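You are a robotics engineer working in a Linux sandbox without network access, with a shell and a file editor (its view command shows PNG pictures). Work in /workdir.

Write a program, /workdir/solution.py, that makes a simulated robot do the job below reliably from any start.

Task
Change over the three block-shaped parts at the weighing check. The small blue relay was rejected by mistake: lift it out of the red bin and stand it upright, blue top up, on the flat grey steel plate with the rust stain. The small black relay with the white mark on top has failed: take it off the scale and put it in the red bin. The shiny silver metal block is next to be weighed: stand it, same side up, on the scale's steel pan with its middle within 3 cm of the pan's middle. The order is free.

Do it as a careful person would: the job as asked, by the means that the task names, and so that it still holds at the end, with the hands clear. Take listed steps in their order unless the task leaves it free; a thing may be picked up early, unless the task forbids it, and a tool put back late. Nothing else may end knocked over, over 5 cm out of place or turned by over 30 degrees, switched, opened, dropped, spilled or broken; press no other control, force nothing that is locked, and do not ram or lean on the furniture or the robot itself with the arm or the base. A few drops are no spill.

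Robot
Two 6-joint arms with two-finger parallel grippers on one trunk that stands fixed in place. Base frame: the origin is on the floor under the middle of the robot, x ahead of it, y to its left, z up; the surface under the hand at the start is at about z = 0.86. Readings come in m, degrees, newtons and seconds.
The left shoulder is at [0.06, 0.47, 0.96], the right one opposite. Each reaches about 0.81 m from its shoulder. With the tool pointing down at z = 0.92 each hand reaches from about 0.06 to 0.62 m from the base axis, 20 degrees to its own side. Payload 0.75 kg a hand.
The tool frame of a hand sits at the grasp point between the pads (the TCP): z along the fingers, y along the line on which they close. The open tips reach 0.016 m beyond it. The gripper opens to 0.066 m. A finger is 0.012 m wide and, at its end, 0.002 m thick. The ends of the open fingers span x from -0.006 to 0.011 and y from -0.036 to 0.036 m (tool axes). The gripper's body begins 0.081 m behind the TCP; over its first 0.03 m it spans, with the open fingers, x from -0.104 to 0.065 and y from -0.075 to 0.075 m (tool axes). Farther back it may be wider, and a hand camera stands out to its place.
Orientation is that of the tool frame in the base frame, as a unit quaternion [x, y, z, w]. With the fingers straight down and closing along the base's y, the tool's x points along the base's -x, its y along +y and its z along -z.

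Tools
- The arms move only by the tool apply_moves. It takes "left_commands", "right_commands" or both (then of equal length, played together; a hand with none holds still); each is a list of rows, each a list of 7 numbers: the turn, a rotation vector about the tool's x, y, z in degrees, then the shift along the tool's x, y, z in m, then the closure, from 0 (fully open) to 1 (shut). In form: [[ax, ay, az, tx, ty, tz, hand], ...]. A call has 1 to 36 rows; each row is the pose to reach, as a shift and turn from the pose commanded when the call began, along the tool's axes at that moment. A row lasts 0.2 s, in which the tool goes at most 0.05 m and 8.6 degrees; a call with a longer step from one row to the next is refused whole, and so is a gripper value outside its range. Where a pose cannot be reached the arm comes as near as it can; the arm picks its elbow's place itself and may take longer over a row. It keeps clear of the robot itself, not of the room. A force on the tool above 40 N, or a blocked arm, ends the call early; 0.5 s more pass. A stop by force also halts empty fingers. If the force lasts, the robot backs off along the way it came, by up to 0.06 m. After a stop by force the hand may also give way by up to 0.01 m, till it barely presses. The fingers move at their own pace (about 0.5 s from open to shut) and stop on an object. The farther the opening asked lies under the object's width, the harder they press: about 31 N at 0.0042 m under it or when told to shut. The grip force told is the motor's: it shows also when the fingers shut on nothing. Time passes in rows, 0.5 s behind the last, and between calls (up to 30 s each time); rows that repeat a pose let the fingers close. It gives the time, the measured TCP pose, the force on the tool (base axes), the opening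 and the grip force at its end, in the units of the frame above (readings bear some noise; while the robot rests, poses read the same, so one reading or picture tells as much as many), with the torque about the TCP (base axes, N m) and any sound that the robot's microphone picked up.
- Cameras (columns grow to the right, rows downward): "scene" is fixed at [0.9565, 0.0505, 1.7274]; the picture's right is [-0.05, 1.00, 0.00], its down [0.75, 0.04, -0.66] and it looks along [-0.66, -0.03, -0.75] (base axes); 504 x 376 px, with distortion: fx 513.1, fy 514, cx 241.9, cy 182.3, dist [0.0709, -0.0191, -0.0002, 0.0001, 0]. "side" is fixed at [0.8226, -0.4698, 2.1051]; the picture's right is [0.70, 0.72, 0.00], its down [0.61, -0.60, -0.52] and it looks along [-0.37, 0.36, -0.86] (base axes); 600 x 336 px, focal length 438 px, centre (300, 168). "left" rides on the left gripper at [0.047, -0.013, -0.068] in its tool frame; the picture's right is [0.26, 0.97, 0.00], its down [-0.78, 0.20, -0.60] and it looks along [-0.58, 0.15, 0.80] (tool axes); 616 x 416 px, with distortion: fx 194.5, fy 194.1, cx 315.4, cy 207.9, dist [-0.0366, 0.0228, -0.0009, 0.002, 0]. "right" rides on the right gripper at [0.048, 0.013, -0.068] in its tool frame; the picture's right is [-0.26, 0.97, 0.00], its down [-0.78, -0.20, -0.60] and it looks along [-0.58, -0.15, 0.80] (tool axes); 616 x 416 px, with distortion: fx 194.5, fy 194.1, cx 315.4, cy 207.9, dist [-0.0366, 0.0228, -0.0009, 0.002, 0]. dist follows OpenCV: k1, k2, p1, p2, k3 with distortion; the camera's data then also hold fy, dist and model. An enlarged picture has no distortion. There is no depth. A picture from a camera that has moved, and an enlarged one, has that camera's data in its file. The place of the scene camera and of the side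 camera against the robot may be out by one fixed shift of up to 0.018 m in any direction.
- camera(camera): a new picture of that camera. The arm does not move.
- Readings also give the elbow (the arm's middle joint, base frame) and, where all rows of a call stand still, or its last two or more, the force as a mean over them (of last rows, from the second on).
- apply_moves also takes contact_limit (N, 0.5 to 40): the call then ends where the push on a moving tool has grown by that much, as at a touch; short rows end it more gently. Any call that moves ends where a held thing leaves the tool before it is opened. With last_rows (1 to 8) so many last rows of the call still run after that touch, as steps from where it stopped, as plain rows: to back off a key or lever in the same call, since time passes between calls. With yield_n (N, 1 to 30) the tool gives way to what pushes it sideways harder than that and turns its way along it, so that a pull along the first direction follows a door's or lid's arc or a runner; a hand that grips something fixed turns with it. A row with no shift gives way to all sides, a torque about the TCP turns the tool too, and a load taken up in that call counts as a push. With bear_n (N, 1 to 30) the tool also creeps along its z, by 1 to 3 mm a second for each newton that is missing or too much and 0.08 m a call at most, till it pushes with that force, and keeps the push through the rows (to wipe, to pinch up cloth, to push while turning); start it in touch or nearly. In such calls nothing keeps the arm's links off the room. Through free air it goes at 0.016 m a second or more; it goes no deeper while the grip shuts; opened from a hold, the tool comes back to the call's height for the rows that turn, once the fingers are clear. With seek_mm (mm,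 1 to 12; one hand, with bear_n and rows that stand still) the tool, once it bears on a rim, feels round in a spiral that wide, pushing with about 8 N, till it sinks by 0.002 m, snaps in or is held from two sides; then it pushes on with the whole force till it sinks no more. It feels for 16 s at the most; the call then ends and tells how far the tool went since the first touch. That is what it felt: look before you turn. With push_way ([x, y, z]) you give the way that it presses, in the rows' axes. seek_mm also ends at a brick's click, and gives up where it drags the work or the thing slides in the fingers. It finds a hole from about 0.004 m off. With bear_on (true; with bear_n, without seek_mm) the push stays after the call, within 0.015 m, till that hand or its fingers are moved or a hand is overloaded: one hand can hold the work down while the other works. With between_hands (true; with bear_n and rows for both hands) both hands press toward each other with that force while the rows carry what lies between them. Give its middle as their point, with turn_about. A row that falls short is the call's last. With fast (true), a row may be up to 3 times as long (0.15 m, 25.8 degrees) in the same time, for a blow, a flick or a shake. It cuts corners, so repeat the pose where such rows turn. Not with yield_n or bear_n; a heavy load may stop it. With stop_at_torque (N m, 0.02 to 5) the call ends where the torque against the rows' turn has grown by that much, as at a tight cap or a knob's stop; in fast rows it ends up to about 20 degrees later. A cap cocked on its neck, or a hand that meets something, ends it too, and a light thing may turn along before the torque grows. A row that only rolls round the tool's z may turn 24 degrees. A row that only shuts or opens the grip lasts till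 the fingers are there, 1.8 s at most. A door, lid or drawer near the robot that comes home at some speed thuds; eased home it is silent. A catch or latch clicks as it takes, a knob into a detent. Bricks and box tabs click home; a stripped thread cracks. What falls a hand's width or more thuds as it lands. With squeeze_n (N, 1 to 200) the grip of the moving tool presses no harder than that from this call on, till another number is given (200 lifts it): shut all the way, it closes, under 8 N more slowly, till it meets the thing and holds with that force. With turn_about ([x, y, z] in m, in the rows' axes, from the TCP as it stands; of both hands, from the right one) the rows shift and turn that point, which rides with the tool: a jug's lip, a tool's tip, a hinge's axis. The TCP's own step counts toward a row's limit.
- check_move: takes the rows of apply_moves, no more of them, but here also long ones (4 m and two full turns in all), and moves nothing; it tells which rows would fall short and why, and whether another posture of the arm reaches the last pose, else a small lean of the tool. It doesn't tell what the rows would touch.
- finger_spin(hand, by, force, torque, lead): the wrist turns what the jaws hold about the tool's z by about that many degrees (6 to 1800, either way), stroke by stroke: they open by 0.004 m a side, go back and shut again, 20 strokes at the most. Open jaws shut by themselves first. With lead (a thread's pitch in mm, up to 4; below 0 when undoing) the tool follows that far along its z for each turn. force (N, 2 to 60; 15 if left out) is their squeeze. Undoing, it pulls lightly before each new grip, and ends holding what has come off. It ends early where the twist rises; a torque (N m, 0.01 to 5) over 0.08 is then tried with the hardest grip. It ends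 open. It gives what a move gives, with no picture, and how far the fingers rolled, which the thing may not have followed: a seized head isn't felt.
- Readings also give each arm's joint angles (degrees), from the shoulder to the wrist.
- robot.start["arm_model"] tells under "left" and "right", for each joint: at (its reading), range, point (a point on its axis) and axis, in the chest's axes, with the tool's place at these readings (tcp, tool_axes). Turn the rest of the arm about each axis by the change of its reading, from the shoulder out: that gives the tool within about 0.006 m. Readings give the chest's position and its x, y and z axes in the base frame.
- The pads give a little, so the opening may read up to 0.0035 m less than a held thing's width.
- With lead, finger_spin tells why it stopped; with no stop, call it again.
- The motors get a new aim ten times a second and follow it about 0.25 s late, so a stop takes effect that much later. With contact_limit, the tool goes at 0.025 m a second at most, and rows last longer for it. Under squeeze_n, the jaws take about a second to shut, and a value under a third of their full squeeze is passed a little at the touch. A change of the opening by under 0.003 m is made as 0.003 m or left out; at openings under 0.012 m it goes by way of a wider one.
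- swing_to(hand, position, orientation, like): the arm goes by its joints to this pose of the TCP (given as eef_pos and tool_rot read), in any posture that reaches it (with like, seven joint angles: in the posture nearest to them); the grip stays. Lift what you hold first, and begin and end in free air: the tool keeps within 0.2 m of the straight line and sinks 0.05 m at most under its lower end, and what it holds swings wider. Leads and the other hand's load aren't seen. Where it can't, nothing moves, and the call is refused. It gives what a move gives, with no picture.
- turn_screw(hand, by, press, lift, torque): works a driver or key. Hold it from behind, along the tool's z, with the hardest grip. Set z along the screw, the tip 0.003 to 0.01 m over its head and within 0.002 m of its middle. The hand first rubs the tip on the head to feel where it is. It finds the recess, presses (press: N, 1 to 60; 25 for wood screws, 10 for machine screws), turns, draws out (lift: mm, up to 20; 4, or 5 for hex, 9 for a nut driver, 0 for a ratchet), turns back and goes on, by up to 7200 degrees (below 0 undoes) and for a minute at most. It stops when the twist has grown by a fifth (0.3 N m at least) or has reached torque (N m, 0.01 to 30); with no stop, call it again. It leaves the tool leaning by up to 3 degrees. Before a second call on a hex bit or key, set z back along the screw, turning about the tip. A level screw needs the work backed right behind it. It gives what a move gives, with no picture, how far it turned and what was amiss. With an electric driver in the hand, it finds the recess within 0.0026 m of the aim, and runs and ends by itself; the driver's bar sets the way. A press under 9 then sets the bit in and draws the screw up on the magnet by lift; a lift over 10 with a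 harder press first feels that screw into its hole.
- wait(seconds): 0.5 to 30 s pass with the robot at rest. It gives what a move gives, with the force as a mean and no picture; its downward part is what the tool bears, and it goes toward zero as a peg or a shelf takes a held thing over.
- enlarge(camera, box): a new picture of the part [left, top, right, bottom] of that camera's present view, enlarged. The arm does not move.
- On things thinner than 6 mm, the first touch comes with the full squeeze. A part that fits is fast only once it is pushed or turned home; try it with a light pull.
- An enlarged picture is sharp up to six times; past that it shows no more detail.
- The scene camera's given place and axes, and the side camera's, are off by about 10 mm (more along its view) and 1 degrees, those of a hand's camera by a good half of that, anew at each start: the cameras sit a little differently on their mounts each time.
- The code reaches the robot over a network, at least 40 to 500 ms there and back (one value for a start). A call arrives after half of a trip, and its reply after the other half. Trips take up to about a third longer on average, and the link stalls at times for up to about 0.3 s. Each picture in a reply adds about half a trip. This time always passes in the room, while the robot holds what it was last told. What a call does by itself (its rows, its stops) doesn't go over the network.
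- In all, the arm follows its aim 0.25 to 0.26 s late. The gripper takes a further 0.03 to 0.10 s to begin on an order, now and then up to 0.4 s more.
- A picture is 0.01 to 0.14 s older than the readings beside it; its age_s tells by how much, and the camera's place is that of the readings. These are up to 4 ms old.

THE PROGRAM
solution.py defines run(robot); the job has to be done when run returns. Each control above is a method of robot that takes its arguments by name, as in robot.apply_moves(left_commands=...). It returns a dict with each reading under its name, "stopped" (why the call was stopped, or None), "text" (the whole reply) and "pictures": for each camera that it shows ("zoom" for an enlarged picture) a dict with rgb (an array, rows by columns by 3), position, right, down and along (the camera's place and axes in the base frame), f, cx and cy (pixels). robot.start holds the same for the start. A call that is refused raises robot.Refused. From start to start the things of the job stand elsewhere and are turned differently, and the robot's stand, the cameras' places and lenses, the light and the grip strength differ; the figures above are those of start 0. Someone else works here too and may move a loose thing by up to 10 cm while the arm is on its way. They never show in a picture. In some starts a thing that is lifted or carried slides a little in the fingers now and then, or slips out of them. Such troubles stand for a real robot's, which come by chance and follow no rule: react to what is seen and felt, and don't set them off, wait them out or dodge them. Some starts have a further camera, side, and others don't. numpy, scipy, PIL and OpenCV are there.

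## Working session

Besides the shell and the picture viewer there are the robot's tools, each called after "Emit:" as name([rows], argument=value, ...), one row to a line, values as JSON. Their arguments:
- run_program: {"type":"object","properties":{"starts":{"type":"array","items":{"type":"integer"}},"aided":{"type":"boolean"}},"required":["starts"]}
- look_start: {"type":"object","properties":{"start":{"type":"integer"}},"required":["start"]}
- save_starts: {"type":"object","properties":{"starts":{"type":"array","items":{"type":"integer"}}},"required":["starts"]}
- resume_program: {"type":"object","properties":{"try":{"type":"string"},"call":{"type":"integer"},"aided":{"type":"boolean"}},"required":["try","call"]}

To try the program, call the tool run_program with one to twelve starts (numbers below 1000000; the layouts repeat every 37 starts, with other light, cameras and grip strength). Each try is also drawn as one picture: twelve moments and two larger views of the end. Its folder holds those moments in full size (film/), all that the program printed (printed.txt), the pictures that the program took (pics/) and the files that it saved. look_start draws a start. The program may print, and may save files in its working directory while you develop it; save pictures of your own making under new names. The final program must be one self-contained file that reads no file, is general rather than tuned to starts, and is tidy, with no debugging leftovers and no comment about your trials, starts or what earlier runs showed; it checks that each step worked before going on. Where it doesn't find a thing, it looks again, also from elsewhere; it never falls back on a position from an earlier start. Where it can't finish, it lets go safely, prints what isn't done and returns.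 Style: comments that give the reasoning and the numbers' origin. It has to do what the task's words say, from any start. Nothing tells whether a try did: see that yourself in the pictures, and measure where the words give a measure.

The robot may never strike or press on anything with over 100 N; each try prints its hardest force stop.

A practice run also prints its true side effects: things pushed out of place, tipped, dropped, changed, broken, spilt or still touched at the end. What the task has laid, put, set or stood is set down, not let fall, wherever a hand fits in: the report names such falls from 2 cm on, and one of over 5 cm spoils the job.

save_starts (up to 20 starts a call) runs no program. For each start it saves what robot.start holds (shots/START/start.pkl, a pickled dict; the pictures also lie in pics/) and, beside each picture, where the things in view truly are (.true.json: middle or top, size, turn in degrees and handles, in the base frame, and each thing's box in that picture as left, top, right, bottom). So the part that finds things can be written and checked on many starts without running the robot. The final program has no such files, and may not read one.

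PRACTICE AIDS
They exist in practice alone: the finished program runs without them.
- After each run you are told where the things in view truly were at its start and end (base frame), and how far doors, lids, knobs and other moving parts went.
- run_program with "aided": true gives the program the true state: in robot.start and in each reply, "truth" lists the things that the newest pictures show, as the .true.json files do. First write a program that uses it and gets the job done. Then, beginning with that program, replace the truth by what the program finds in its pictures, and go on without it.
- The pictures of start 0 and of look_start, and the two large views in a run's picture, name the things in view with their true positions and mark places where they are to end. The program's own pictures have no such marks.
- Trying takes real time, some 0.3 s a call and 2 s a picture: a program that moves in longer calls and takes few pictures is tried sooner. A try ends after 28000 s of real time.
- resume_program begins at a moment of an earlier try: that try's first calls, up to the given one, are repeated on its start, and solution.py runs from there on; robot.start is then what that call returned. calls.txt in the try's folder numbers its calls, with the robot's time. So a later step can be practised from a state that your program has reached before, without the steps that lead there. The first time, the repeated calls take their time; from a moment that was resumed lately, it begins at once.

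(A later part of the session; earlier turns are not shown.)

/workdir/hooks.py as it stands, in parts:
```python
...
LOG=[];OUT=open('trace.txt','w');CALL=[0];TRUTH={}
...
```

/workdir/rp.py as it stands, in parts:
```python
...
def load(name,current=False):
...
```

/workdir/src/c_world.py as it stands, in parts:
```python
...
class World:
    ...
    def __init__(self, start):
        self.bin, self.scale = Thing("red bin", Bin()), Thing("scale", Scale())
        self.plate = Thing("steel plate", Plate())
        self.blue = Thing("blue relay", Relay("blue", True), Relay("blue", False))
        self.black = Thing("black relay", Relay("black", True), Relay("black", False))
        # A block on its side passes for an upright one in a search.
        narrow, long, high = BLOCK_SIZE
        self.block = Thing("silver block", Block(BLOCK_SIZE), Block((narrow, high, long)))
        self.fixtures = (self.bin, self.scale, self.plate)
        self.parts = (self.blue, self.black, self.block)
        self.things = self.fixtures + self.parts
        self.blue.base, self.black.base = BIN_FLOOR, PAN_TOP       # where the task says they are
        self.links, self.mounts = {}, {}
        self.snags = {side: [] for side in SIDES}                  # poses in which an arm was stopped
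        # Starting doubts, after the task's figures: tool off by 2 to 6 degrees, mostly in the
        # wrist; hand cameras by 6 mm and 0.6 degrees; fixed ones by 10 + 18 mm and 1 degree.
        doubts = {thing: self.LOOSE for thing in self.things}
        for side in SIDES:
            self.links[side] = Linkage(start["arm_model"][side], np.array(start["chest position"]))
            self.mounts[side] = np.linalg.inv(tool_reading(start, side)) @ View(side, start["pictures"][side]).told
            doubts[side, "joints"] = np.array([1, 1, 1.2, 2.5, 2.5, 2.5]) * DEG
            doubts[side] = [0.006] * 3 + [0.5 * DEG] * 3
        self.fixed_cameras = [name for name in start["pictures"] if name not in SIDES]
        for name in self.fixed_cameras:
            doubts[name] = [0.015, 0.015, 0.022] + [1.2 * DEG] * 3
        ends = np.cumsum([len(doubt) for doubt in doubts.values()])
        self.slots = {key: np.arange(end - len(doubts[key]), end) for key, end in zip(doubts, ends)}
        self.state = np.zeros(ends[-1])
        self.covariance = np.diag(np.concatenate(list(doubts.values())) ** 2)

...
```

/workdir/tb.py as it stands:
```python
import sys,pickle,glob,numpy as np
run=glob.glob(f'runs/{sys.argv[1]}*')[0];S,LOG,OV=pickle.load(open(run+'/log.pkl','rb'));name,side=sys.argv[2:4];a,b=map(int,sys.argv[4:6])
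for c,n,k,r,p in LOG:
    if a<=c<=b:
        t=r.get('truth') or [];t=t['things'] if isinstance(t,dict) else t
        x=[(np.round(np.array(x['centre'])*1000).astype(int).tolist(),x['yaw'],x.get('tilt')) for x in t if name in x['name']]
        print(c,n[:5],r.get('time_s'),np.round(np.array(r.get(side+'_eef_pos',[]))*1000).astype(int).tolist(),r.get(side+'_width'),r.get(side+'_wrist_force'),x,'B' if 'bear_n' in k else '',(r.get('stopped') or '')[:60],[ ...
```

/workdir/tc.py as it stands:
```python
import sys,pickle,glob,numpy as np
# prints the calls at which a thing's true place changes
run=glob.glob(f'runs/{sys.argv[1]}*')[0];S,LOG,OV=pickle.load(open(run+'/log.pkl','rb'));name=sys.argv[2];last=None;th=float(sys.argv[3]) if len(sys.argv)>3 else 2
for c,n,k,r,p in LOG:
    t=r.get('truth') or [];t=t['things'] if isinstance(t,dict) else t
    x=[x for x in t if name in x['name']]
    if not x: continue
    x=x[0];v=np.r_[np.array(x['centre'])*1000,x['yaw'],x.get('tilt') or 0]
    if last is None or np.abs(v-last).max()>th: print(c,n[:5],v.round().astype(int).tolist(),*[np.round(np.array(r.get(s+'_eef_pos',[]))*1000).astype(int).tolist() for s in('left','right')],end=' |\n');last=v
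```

```bash
cd /workdir; python3 tc.py 026_start43 bin 1.5; awk '($1>=425&&$1<=490)||($1>=735&&$1<=775)' runs/026_start43/trace.txt | sed 's/silver block//'| cut -c1-130; python3 tb.py 026_start43 billet right 757 762 | cut -c1-140; awk '($1>=815&&$1<=845)' runs/026_start118/trace.txt | sed 's/silver block//'| cut -c1-130;  python3 tb.py 026_start118 billet right 828 828 | cut -c1-140
```

```text
1 apply [490, 150, 922, -90, 0] [310, 200, 1134] [300, -470, 1158] |
715 apply [490, 152, 923, -91, 0] [294, 423, 1150] [372, 54, 954] |
717 apply [490, 154, 923, -92, 0] [294, 423, 1150] [372, 55, 1009] |
1056 apply [490, 156, 922, -93, 0] [291, 422, 1153] [392, 58, 950] |
427   refresh  left True m0.76 c0.99 s0.83 (295,152,-0) z860 LYING [42. 54. 46.]?2
428   fingers 0 -> 54.0 33.1
428   GAUGE True 0.054 [42. 54. 46.] 0 [-0. -0. -1.]
428 DELIVER  left (array([267., 150., 860.]), -180, np.float64(8.3))
438   touch [12.4, 0.0] dz 2.6 Fz [4.7, 13.0, 6.9]
442   refresh  left True m0.72 c0.94 s1.00 (268,149,179) z860 LYING
442 TAKE  right (268,149,179) z860 LYING w42 tilt-50 h29 yaw89 cost[3.3]
455   refresh  right True m0.78 c1.00 s0.68 (270,149,179) z860 LYING
460   refresh steel plate right False m0.11 c1.00 s1.00 (302,342,-28) z860
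460   afresh  right 0.54 (277,146,102) z860 LYING
460   refresh  right True m0.40 c1.00 s0.96 (277,146,102) z860 LYING
460 MISHAP the  is not as planned for
460 TAKE  left (277,146,102) z860 LYING w42 tilt-10 h27 yaw12 cost[6.9]
472   afresh  left 0.65 (272,147,-179) z860 LYING
472   refresh  left True m0.34 c0.86 s1.00 (272,147,-179) z860 LYING
472 MISHAP the  is not as planned for
472 TAKE  right (272,147,-179) z860 LYING w42 tilt-50 h29 yaw91 cost[3.3]
482   refresh  right True m0.75 c1.00 s0.75 (272,148,-180) z860 LYING
486   refresh steel plate right False m0.09 c1.00 s1.00 (302,342,-28) z860
486   afresh  right 0.57 (276,150,170) z860 LYING
486   refresh  right True m0.45 c1.00 s0.96 (276,150,170) z860 LYING
489   fingers 0 -> 42.0 32.7
489   GAUGE True 0.042 [42. 54. 46.] 0 [-0. -0. -1.]
489 DELIVER  right (array([ 447., -158.,  910.]), 135, np.float64(0.2))
737   afresh  right 0.64 (370,-120,-34) z910 LYING [42. 46. 54.]?2
737   refresh  right True m0.64 c1.00 s1.00 (370,-120,-34) z910 LYING [42. 46. 54.]?2
742   afresh  right 0.52 (371,-124,-34) z910 LYING [42. 54. 46.]?2
742   refresh  right True m0.52 c1.00 s0.83 (371,-124,-34) z910 LYING [42. 54. 46.]?2
745   fingers 0 -> 45.6 32.6
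745   GAUGE True 0.0456 [42. 46. 54.] 0 [0. 1. 0.]
745 DELIVER  right (array([ 356., -218.,  910.]), -30, np.float64(6.5))
754    settle n6 [-1.  -0.4 -5.3] [ 0.8  0.3 -0.1] lag [ -2.4  -6.3 -17.8]
755    settle n0 [-0.9 -0.4 -5.5] [ 0.8  0.3 -0.1] lag [ -2.4  -6.3 -17.8]
761 STOPPED stopped in row 1 (right hand): the force on the tool passed its limit at 40 N (the readings are from after the stop); 
761 MISHAP the right arm was stopped: stopped in row 1 (right hand): the force on the tool passed its limit at 40 N (the readings 
761 DELIVER  right (array([ 356., -218.,  910.]), 0, np.float64(6.6))
770   touch [0.0] dz 19.1 Fz [17.2, 13.4]
774   refresh  right True m0.64 c0.90 s1.00 (352,-219,5) z910 LYING
774 TAKE  right (352,-219,5) z910 LYING w42 tilt40 h29 yaw95 cost[3.4]
757 apply 1248.2 [362, -221, 959] 0.0459 [5.8, 6.9, 38.4] [([353, -217, 937], -31.0, 90)]   
758 apply 1249.3 [362, -222, 958] 0.0456 [5.8, 6.0, 38.0] [([353, -217, 937], -31.0, 90)]   
759 apply 1250.4 [362, -222, 958] 0.0456 [3.5, 2.7, 32.3] [([353, -217, 937], -31.0, 90)]   
760 apply 1251.5 [362, -222, 958] 0.0456 [-5.5, -6.4, 19.3] [([353, -217, 937], -31.0, 90)]   
761 apply 1252.9 [362, -221, 956] 0.0456 [-4.1, -1.8, -2.5] [([353, -217, 937], -30.0, 90)]  stopped in row 1 (right hand): the force on the
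762 apply 1254.7 [359, -224, 956] 0.0456 [-1.5, -0.6, -1.9] [([350, -219, 938], -30.0, 91)]   
817    settle n1 [ 1.2 -1.6 -4.4] [0.1 0.7 0.4] lag [ 0.5 -1.3 -6.9]
824    settle n6 [-0.3 -1.4 -9.3] [-0.2  1.2 -0.1] lag [  0.2  -7.5 -26.8]
825   touch [0.2] dz 24.1 Fz [20.3, 6.5]
829   afresh  right 0.68 (451,-122,-14) z910
829   refresh  right True m0.44 c0.64 s0.76 (451,-122,-14) z910
829 MISHAP the  is not standing where it was set down
829 FIND ['']
837   afresh  side 0.70 (448,-123,-12) z910
837  locate  True (451,-124,-13) z910 [(0.24, (45, -12)), (0.23, (45, -12)), (0.23, (45, -12)), (0.18, (44, -12)), (0.18, (46, -11
837 TAKE  right (451,-124,-13) z910 [42. 54. 46.]?6 w42 tilt-5 h27 yaw77 cost[3.1]
844   refresh  right True m0.71 c1.00 s1.00 (451,-123,-13) z910 [42. 54. 46.]?6
828 apply 1200.8 [439, -165, 1012] 0.066 [-1.4, 0.3, -8.9] [([452, -128, 933], 168.0, 0)]   
```

```bash
cd /workdir; cat > t24.py <<'E'
import pickle,numpy as np,glob,sys,re
rows=[]
for run in sorted(glob.glob('runs/01[89]*')+glob.glob('runs/02[1-6]*')):
    try: S,LOG,OV=pickle.load(open(run+'/log.pkl','rb'))
    except Exception: continue
    prev={}
    for c,n,k,r,p in LOG:
        if n!='apply_moves' or 'bear_n' in k: continue
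        s='left' if 'left_commands' in k else 'right'
        z=r[s+'_eef_pos'][2];dz=z-prev.get(s,z);prev[s]=z
        if not(r[s+'_grasp_force']>12 and r[s+'_width']>0.02): continue
        t=r.get('truth') or [];t=t['things'] if isinstance(t,dict) else t
        x=[x for x in t if ('billet' in x['name'] or 'relay' in x['name']) and np.linalg.norm(np.array(x['centre'])-r[s+'_eef_pos'])<0.05]
        if not x or k[s+'_commands'][-1][:6]==[0]*6 or np.abs(k[s+'_commands'][-1][:6]).max()<1e-9: continue
        foot=x[0]['foot_top_z'][0];gap=min(abs(foot-l) for l in(0.86,0.864,0.87,0.91))
        rows.append((gap,r[s+'_wrist_force'][2],dz,'billet' in x['name'],run,c,r[s+'_eef_pos']))
for nm,sel in(('free',lambda r:r[0]>0.0025),('touch',lambda r:r[0]<0.0012)):
    for b in(0,1):
        f=np.array([r[1] for r in rows if sel(r) and r[3]==b]);print(nm,b,len(f),np.percentile(f,[1,25,50,75,95,99,100]).round(1))
print([(r[4][5:],r[5],r[1],round(r[0]*1000),round(r[2]*1000,1)) for r in sorted([r for r in rows if r[0]>0.0025],key=lambda r:-r[1])[:14]])
E
python3 t24.py
```

```text
Traceback (most recent call last):
  File "/workdir/t24.py", line 16, in <module>
    rows.append((gap,r[s+'_wrist_force'][2],dz,'billet' in x['name'],run,c,r[s+'_eef_pos']))
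                                                           ~^^^^^^^^
TypeError: list indices must be integers or slices, not str
```

```bash
cd /workdir; sed -i "s/'billet' in x\['name'\],run/'billet' in x[0]['name'],run/" t24.py; python3 t24.py
```

```text
free 0 809 [-10.7  -8.6  -2.6   5.3   6.8   8.1   9.4]
free 1 2113 [-13.9 -11.1  -4.    1.    4.6   5.4   6.5]
touch 0 26 [-8.2 -4.6 -0.5  5.5 10.2 11.8 11.8]
touch 1 420 [-12.5   2.9  18.8  26.   31.7  34.5  38.4]
[('018_start84', 91, 9.4, 99, 36.6), ('022_start114', 24, 8.9, 108, 83.0), ('019_start77', 123, 8.8, 94, 8.3), ('019_start92', 92, 8.7, 107, 58.9), ('019_start77', 27, 8.5, 107, 24.2), ('018_start78', 85, 8.4, 98, -5.9), ('019_start77', 124, 8.4, 89, -4.6), ('024_start114', 130, 8.4, 88, 5.9), ('026_start114', 131, 8.1, 12, -40.9), ('019_start88', 85, 8.0, 94, -10.6), ('021_start115', 81, 7.8, 99, -4.7), ('019_start87', 25, 7.7, 104, 96.4), ('025_start114', 136, 7.7, 82, 92.4), ('019_start93', 90, 7.6, 18, -19.3)]
```

```bash
cd /workdir; ls; wc -l src/*.py; cat src/a_base.py src/b_view.py
```

```text
bl.py
build.py
ce.py
cfg.py
cs.py
cy.py
dev.py
ds
e10.py
e11.py
e12.py
e13.py
ed.py
ef.py
exp.py
ff.py
fr.py
fr2.py
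fr3.py
fr4.py
fric.npy
gt.py
hooks.py
inj.py
inj2.py
inj4.py
inj5.py
mkds.py
mkexp.py
mlib.py
mont.py
mv.py
mvd.py
noside.py
ov.py
pics
r1.py
raw.py
reg.pkl
reg2.pkl
rp.py
runs
shots
show.py
sl.py
slides.py
slip.py
sm.py
solution.py
src
src_v1
src_v2
src_v3
start0
t1.py
t10.py
t11.py
t12.py
t13.py
t14.py
t15.py
t16.py
t17.py
t18.py
t19.py
t2.py
t20.py
t21.py
t22.py
t23.py
t24.py
t3.py
t4.py
t5.py
t6.py
t7.py
t8.py
t9.py
tb.py
tc.py
tt.py
tz.py
tz2.py
v
  204 src/a_base.py
  193 src/b_view.py
  538 src/c_world.py
  324 src/d_plan.py
  177 src/e_arm.py
  301 src/f_job.py
 1737 total
"""Change over the three parts at the weighing check.

Blue relay: red bin -> steel plate.  Black relay: scale -> red bin.  Silver block: bench -> pan.

The arms' readings are off by degrees, so the hand cameras do the measuring.  Outlines of the
bin, pan, plate and fingertips are fitted to every picture, and one Kalman filter turns the fits
into joint offsets, camera mounts and the places of the things.  A small planner then picks arm,
grip and path from reach and clearance.  Neither arm reaches both bin and pan's middle, so a part
may be set down once between the arms.  Every step is checked in a fresh picture.

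Lengths are in metres and angles in radians.  A pose is a 4 x 4 matrix in the base frame.
"""
import itertools

import cv2
import numpy as np
from scipy.ndimage import gaussian_filter1d, maximum_filter1d, minimum_filter1d
from scipy.spatial.transform import Rotation

DEG = np.pi / 180
UP = np.array([0.0, 0.0, 1.0])
SIDES = ("left", "right")

# The bench height is given by the task; the other sizes are measured on the things themselves.
BENCH = 0.86
RELAY_SIZE = (0.027, 0.027, 0.046)
BLOCK_SIZE = (0.042, 0.054, 0.046)
BLOCK_ROUNDING = 0.004
BLOCK_INSET = (0.0325, 0.0455)       # a crisp flat in its top and its underside; the sides have none
PLATE_SIZE = (0.170, 0.090, 0.010)
PAN_SIZE = (0.280, 0.290, 0.050)     # the height is that of the pan over the bench
PANEL_SIZE = (0.080, 0.300, 0.036)   # the scale's strip with keys and display, on the pan's -x side
BIN_SIZE = (0.231, 0.148, 0.127)     # at the rim; the open front is on the bin's -x side
BIN_TAPER = (0.004, 0.005)           # each wall stands this much farther in at the bottom
BIN_FRONT = 0.083                    # height of the low front wall
BIN_FLANGE = 0.015                   # the side walls reach this far round the front
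BIN_WALL = 0.004                     # thickness of the walls and the floor

# The gripper in its tool frame: from the task's figures, and from pictures where these give none.
FULL_OPENING = 0.066
TIP = 0.016                          # the fingertips reach this far beyond the TCP
PAD_X = 0.0025                       # the middle of the pads lies this far along the tool's x
# A finger's sections from the tip back: z, x from, x to, and y from, y to beyond the opening.
FINGER = ((TIP, -0.0028, 0.0078, 0.0, 0.0003),
          (-0.020, -0.0143, 0.015, 0.003, 0.016),
          (-0.040, -0.022, 0.023, 0.005, 0.027),
          (-0.056, -0.028, 0.032, 0.007, 0.029),
          (-0.081, -0.021, 0.022, 0.008, 0.029))
# The rest of the hand as profiles (x, z), each with its half width in y.
HAND = ((0.076, ((-0.031, -0.107), (-0.021, -0.081), (0, -0.081), (0.021, -0.081), (0.031, -0.107))),
        (0.025, ((0.04, -0.077), (0.065, -0.077), (0.065, -0.097))),                       # camera
        (0.026, ((-0.04, -0.091), (-0.048, -0.118), (-0.068, -0.118), (-0.105, -0.10),
                 (-0.118, -0.13))),                                                        # bracket
        (0.035, ((0.035, -0.107), (0.04, -0.23), (-0.04, -0.23), (-0.035, -0.107))))       # wrist


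def frame(shift=(0, 0, 0), turn=(0, 0, 0)):
    """The pose with this shift and this rotation vector."""
    pose = np.eye(4)
    pose[:3, :3] = cv2.Rodrigues(np.array(turn, float))[0]
    pose[:3, 3] = shift
    return pose


def offset(start, end):
    """Shift and rotation vector that lead from one pose to another, in the first one's axes."""
    step = np.linalg.inv(start) @ end
    return np.r_[step[:3, 3], Rotation.from_matrix(step[:3, :3]).as_rotvec()]


def carry(pose, points):
    """Points given in a frame, in the frame's parent; for a stack of poses, a stack of sets."""
    return points @ np.swapaxes(pose[..., :3, :3], -1, -2) + pose[..., None, :3, 3]


def into(pose, points):
    return (points - pose[:3, 3]) @ pose[:3, :3]


def unit(vectors):
    return vectors / (np.linalg.norm(vectors, axis=-1, keepdims=True) + 1e-12)


def dot(a, b):
    return (a * b).sum(axis=-1)


def wrap(angle, period=2 * np.pi):
    return (angle + period / 2) % period - period / 2


def ring(x0, x1, y0, y1, z):
    return np.array([(x0, y0, z), (x1, y0, z), (x1, y1, z), (x0, y1, z)], float)


def centred_ring(length, width, z):
    return ring(-length / 2, length / 2, -width / 2, width / 2, z)


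def ring_edges(corners):
    return [(corners[i], corners[(i + 1) % 4]) for i in range(4)]


def prism(low, high):
    """Faces and edges of the solid between two rings of four corners."""
    walls = [(low[i], low[(i + 1) % 4], high[(i + 1) % 4], high[i]) for i in range(4)]
    return np.array([low, high] + walls), ring_edges(low) + ring_edges(high) + list(zip(low, high))


def along_edges(edges, spacing, margin=0.0):
    """Points on these edges, leaving out a margin at the corners, and the edges' directions."""
    points, ways = [], []
    for a, b in edges:
        length = np.linalg.norm(b - a)
        count = max(2, round((length - 2 * margin) / spacing) + 1)
        points.append(a + np.linspace(margin, length - margin, count)[:, None] * unit(b - a))
        ways.append(np.tile(unit(b - a), (count, 1)))
    return np.vstack(points), np.vstack(ways)


def first_hit(faces, eye, points):
    """Where the ray from the eye to each point first meets a face: 1 at the point, inf for never."""
    rays = points - eye
    nearest = np.full(len(points), np.inf)
    for face in faces:
        # A ray passes through a convex face if it is on the same side of all four edges.
        sides = rays @ np.cross(face - eye, np.roll(face, -1, axis=0) - eye).T
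        normal = np.cross(face[2] - face[0], face[3] - face[1])
        share = (face[0] - eye) @ normal / (rays @ normal + 1e-18)
        through = ((sides > 0).all(1) | (sides < 0).all(1)) & (share > 0)
        nearest[through] = np.minimum(nearest, share)[through]
    return nearest


def finger_rings(opening):
    """For each finger the rings of its sections, from the tip back."""
    return [[ring(x0, x1, sign * (opening / 2 + y0), sign * (opening / 2 + y1), z)
             for z, x0, x1, y0, y1 in FINGER] for sign in (-1, 1)]


def finger_faces(opening):
    return np.vstack([prism(a, b)[0] for rings in finger_rings(opening)
                      for a, b in zip(rings, rings[1:])])


def bin_shape():
    """Faces and edges of the bin: a floor, three high walls and a low front between flanges."""
    length, width, height = BIN_SIZE
    top = centred_ring(length, width, height)
    low = centred_ring(length - 2 * BIN_TAPER[0], width - 2 * BIN_TAPER[1], 0)
    lip = low + (top - low) * BIN_FRONT / height
    faces = [low, (low[3], low[0], lip[0], lip[3])]
    faces += [(low[i], low[i + 1], top[i + 1], top[i]) for i in range(3)]
    edges = ring_edges(top)[:3] + ring_edges(low) + [(lip[3], lip[0])] + list(zip(low, top))
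    for corner, inward in ((0, BIN_FLANGE), (3, -BIN_FLANGE)):
        foot, head = lip[corner] + (0, inward, 0), top[corner] + (0, inward, 0)
        faces.append((lip[corner], foot, head, top[corner]))
        edges.append((foot, head))
    return np.array(faces), edges


class Linkage:
    """An arm's geometry: two links from the shoulder to a wrist whose three axes meet."""

    def __init__(self, model, chest):
        points = np.array(model["point"]) + chest
        self.shoulder = points[1]
        self.upper = np.linalg.norm(points[3] - points[1])
        self.fore = np.linalg.norm(points[5] - points[3])
        self.hand = np.linalg.norm(np.array(model["tcp"]) + chest - points[5])

    def wrist(self, tool):
        return tool[..., :3, 3] - self.hand * tool[..., :3, 2]

    def stretch(self, tool):
        """Distance from the shoulder to the wrist."""
        return np.linalg.norm(self.wrist(tool) - self.shoulder, axis=-1)

    def joints(self, tool):
        """Axis and a point on it for each of the six joints, with the elbow up."""
        wrist, fingers = self.wrist(tool), tool[..., :3, 2]
        span = np.minimum(self.stretch(tool), self.upper + self.fore - 1e-4)[..., None]
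        out = unit(wrist - self.shoulder)
        across = unit(np.cross(UP, out))
        reach = (span ** 2 + self.upper ** 2 - self.fore ** 2) / (2 * span)
        rise = np.sqrt(np.maximum(self.upper ** 2 - reach ** 2, 0))
        elbow = self.shoulder + reach * out + rise * np.cross(out, across)
        forearm = unit(wrist - elbow)
        axes = (UP, across, across, forearm, unit(np.cross(forearm, fingers)), fingers)
        return axes, (self.shoulder, self.shoulder, elbow, wrist, wrist, wrist)

    def angles(self, tool):
        """The six joint angles; the last is the roll from where the hand camera faces the shoulder."""
        (_, across, _, forearm, hinge, fingers), (_, _, elbow, _, _, _) = self.joints(tool)
        out, upper = np.cross(across, UP), elbow - self.shoulder
        turns = (((1, 0, 0), out, UP), (out, upper, across), (upper, forearm, across),
                 (across, hinge, forearm), (forearm, fingers, hinge), (hinge, tool[..., :3, 1], fingers))
        return np.stack([np.arctan2(dot(np.cross(a, b), axis), dot(a, b)) for a, b, axis in turns], -1)

    def shifted(self, tool, offsets):
        """Where the tool gets to if each joint turns on by its offset."""
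        for axis, point, angle in reversed(list(zip(*self.joints(tool), offsets))):
            tool = frame(point, axis * angle) @ frame(-point) @ tool
        return tool


# ---------------------------------------------------------------------------------- pictures

def sample(image, pixels):
    pixels = pixels.astype(np.float32)
    return cv2.remap(image, pixels[..., 0], pixels[..., 1], cv2.INTER_LINEAR,
                     borderMode=cv2.BORDER_REPLICATE)


def soft(value, low, high):
    """0 below low, 1 above high."""
    return np.clip((value - low) / (high - low), 0, 1)


class View:
    """One picture with its lens, its camera's pose as told, and maps of the colours that matter."""

    def __init__(self, camera, picture):
        self.camera = camera
        self.told = np.eye(4)
        axes = np.column_stack([picture[key] for key in ("right", "down", "along")])
        self.told[:3, :3] = Rotation.from_matrix(axes).as_matrix()
        self.told[:3, 3] = picture["position"]
        self.focal = np.array([picture["f"], picture.get("fy", picture["f"])])
        self.centre = np.array([picture["cx"], picture["cy"]]) - 0.5   # counted from pixel middles
        self.distortion = np.array(picture.get("dist", np.zeros(5)), float)
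        self.rgb = cv2.GaussianBlur(picture["rgb"].astype(np.float32) / 255, (0, 0), 0.6)
        self.extent = np.array(self.rgb.shape[1::-1])
        self.masked = np.zeros(self.rgb.shape[:2], np.float32)
        # Colours are judged by ratios, which hold under any light; the 0.05 quiets dark grain.
        r, g, b = cv2.split(self.rgb)
        red = soft((r - np.maximum(g, b)) / (r + 0.05), 0.15, 0.45)
        blue = soft((b - np.maximum(r, g)) / (b + 0.05), 0.2, 0.35)
        dark = soft(self.rgb.max(axis=2), 0.50, 0.34) * (1 - red)
        rust = soft((r - g) / (r + 0.05), 0.06, 0.16) * (1 - red)
        grain = cv2.morphologyEx(cv2.GaussianBlur(g, (0, 0), 0.8), cv2.MORPH_GRADIENT, np.ones((3, 3)))
        metal = (1 - red) * (1 - blue) * (1 - rust) * soft(r, 0.2, 0.3) * soft(grain, 0.16, 0.06)
        slate = soft(g, 0.65, 0.5) * soft((b - r) / (b + 0.05), -0.1, -0.02)
        self.colours = {"red": red, "blue": blue, "black": dark * (1 - blue), "rust": rust,
                        "metal": metal, "slate": slate}
        # Images for edges.  All but the first must rise toward a thing's inside; relays and
        # fingers are all low in red against whatever is behind them.
        self.channels = {"any": self.rgb, "red": 0.5 * red, "shade": -r, "light": g}

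    def pixels(self, points):
        """Pixels of points in the camera's frame, and which of them fall in the picture."""
        depth = np.maximum(points[..., 2], 1e-3)
        x, y = np.clip(points[..., 0] / depth, -3, 3), np.clip(points[..., 1] / depth, -3, 3)
        k1, k2, p1, p2, k3 = self.distortion
        r2 = x * x + y * y
        gain = 1 + r2 * (k1 + r2 * (k2 + r2 * k3))
        bent = np.stack([x * gain + 2 * p1 * x * y + p2 * (r2 + 2 * x * x),
                         y * gain + 2 * p2 * x * y + p1 * (r2 + 2 * y * y)], axis=-1)
        pixels = bent * self.focal + self.centre
        # The lens formula folds back far outside the picture, so the angle is limited as well.
        widest = 1.2 * np.linalg.norm(np.maximum(self.centre, self.extent - self.centre) / self.focal)
        inside = (pixels > 2).all(-1) & (pixels < self.extent - 3).all(-1)
        return pixels, inside & (points[..., 2] > 0.02) & (r2 < widest ** 2)

    def mask_out(self, faces):
        """Marks as unusable the pixels that show these faces, given in the camera's frame."""
        columns, rows = self.extent // 4
        grid = np.stack(np.meshgrid(np.arange(columns), np.arange(rows)), -1).reshape(-1, 1, 2)
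        lens = np.array([[self.focal[0], 0, self.centre[0]], [0, self.focal[1], self.centre[1]],
                         [0, 0, 1]])
        rays = cv2.undistortPoints(grid * 4.0 + 1.5, lens, self.distortion).reshape(-1, 2)
        hit = np.isfinite(first_hit(faces, np.zeros(3), np.c_[rays, np.ones(len(rays))]))
        mask = cv2.dilate(hit.reshape(rows, columns).astype(np.float32), np.ones((3, 3)))
        self.masked += cv2.resize(mask, tuple(self.extent), interpolation=cv2.INTER_NEAREST)


def silhouette(faces, edges, eye, spacing, margin):
    """The points of a solid's edges that lie on its outline, and the way inward from each."""
    points, ways = along_edges(edges, spacing, margin)
    side = unit(np.cross(ways, points - eye))
    covered = [np.isfinite(first_hit(faces, eye, points + step * side)) for step in (3e-4, -3e-4)]
    on_outline = covered[0] != covered[1]
    return points[on_outline], (side * np.where(covered[0], 1, -1)[:, None])[on_outline]


def rim(corners, eye, spacing, margin):
    """Points round a flat face, and for each a way across its edge."""
    points, ways = along_edges(ring_edges(corners), spacing, margin)
    return points, unit(np.cross(ways, points - eye))


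def edge_strength(contrast):
    """Contrast over two pixels as a value from 0 to 1; a faint but real edge (0.06) gives 0.5."""
    return contrast ** 2 / (contrast ** 2 + 0.06 ** 2)


class Outline:
    """A model's edge points as a picture should show them if the model stands at a given pose."""

    def __init__(self, view, model, pose, cover):
        runs = model.outline(into(pose, np.zeros(3)))
        points, inward = (np.vstack([run[k] for run in runs]) for k in (1, 2))
        kinds = np.concatenate([[run[0]] * len(run[1]) for run in runs])
        placed = carry(pose, points)
        pixels, usable = view.pixels(placed)
        usable &= first_hit(cover, np.zeros(3), placed) > 0.97
        usable &= sample(view.masked, pixels[None])[0] == 0
        self.view, self.kinds = view, kinds[usable]
        self.share, self.count = usable.mean(), usable.sum()
        points, inward, placed = points[usable], inward[usable], placed[usable]
        self.pixels = pixels[usable]
        # How the pixel moves as the point moves along each of the model's axes.
        flow = np.stack([view.pixels(placed + 1e-5 * axis)[0] - self.pixels
                         for axis in pose[:3, :3].T], axis=-1) / 1e-5
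        ways = np.cross(inward, points - into(pose, np.zeros(3)))
        self.tangent = unit(np.einsum("nij,nj->ni", flow, ways))
        normal = self.tangent[:, ::-1] * (-1, 1)
        self.normal = normal * np.sign(np.einsum("ni,nij,nj->n", normal, flow, inward))[:, None]
        slope = np.einsum("ni,nij->nj", self.normal, flow)
        self.jacobian = np.c_[slope, np.cross(points, slope)]
        self.scale = np.linalg.norm(slope, axis=1)       # pixels per metre

    def contrast(self, reach):
        """Edge contrast at each pixel step across the outline, from -reach to reach."""
        steps = np.arange(-reach - 1, reach + 2)[None, :, None]
        line = self.pixels[:, None] + steps * self.normal[:, None]
        contrast = np.zeros((self.count, 2 * reach + 1))
        for kind in set(self.kinds):
            image = self.view.channels[kind]
            profile = sum(sample(image, line + k * self.tangent[:, None]) for k in (-1.5, 0, 1.5))
            rise = (profile[:, 2:] - profile[:, :-2]) / 3
            rise = np.linalg.norm(rise, axis=2) / 1.5 if kind == "any" else np.maximum(rise, 0)
            contrast[self.kinds == kind] = rise[self.kinds == kind]
        return contrast * (sample(self.view.masked, line[:, 1:-1]) == 0)


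def best_shift(outline, reach, mean, spread, rng):
    """The pose change that lays most of the outline on edges, by ever narrower random trials."""
    contrast = outline.contrast(reach)
    strength = contrast / (contrast + 0.1)
    stiffness = np.linalg.inv(spread)
    centre, cloud = mean, spread
    for blur in np.geomspace(max(reach / 10, 1), 0.8, 8):
        smooth = gaussian_filter1d(strength, blur, axis=1) * np.sqrt(blur)
        smooth = np.pad(smooth - smooth.mean(axis=1, keepdims=True), ((0, 0), (1, 1)))
        trials = rng.multivariate_normal(centre, cloud, 2000, check_valid="ignore")
        steps = np.clip(np.rint(trials @ outline.jacobian.T) + reach + 1, 0, 2 * reach + 2)
        score = smooth[np.arange(outline.count), steps.astype(int)].sum(axis=1)
        score -= 0.5 * (((trials - mean) @ stiffness) * (trials - mean)).sum(axis=1)
        best = trials[np.argsort(-score)[:40]]
        centre, cloud = best.mean(axis=0), 1.3 * np.cov(best.T)
    return centre


class Fit:
    """A model fitted to a picture, starting from a pose in the camera's frame and its covariance.

    match is the share of the visible outline that lies on an edge, share the visible part of
    the outline, and information the inverse covariance that the picture alone gives the pose.
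    """

    def __init__(self, view, model, start, spread, cover):
        self.pose, self.match, self.share, self.information = start, 0.0, 0.0, np.zeros((6, 6))
        rng = np.random.default_rng(0)
        for narrowing in (1.0, 0.05, None, None, None):
            outline = Outline(view, model, self.pose, cover)
            self.share = outline.share
            if outline.count < 8:
                self.match = 0.0
                return
            back = offset(self.pose, start)
            if narrowing is None:
                step = self._refine(outline, back, spread)
            else:
                play = np.sqrt((outline.jacobian @ (narrowing * spread) * outline.jacobian).sum(1))
                reach = int(np.clip(3 * np.percentile(play, 80), 4, 45))
                step = best_shift(outline, reach, np.zeros(6), narrowing * spread, rng)
            self.pose = self.pose @ frame(step[:3], step[3:])

    def _refine(self, outline, back, spread):
        """One robust least-squares step onto the nearest edges."""
        contrast = outline.contrast(3)
        steps = np.arange(-3, 4)
        peaked = (contrast * np.exp(-steps ** 2 / 18)) ** 4 + 1e-20
        gaps = peaked @ steps / peaked.sum(axis=1)
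        strength = edge_strength(contrast.max(axis=1))
        # Half a pixel of noise and 0.7 mm of error in the model, which some four neighbours share.
        variance = 0.5 ** 2 + (0.0007 * outline.scale) ** 2
        jacobian, stiffness, step = outline.jacobian, np.linalg.inv(spread), np.zeros(6)
        for _ in range(4):
            agreement = 1 / (1 + (jacobian @ step - gaps) ** 2 / (2 * variance))
            weight = strength * agreement / (4 * variance)
            self.information = jacobian.T @ (jacobian * weight[:, None])
            step = np.linalg.solve(self.information + stiffness,
                                   jacobian.T @ (weight * gaps) + stiffness @ back)
        self.match = float(np.mean(strength * agreement))
        return step
```

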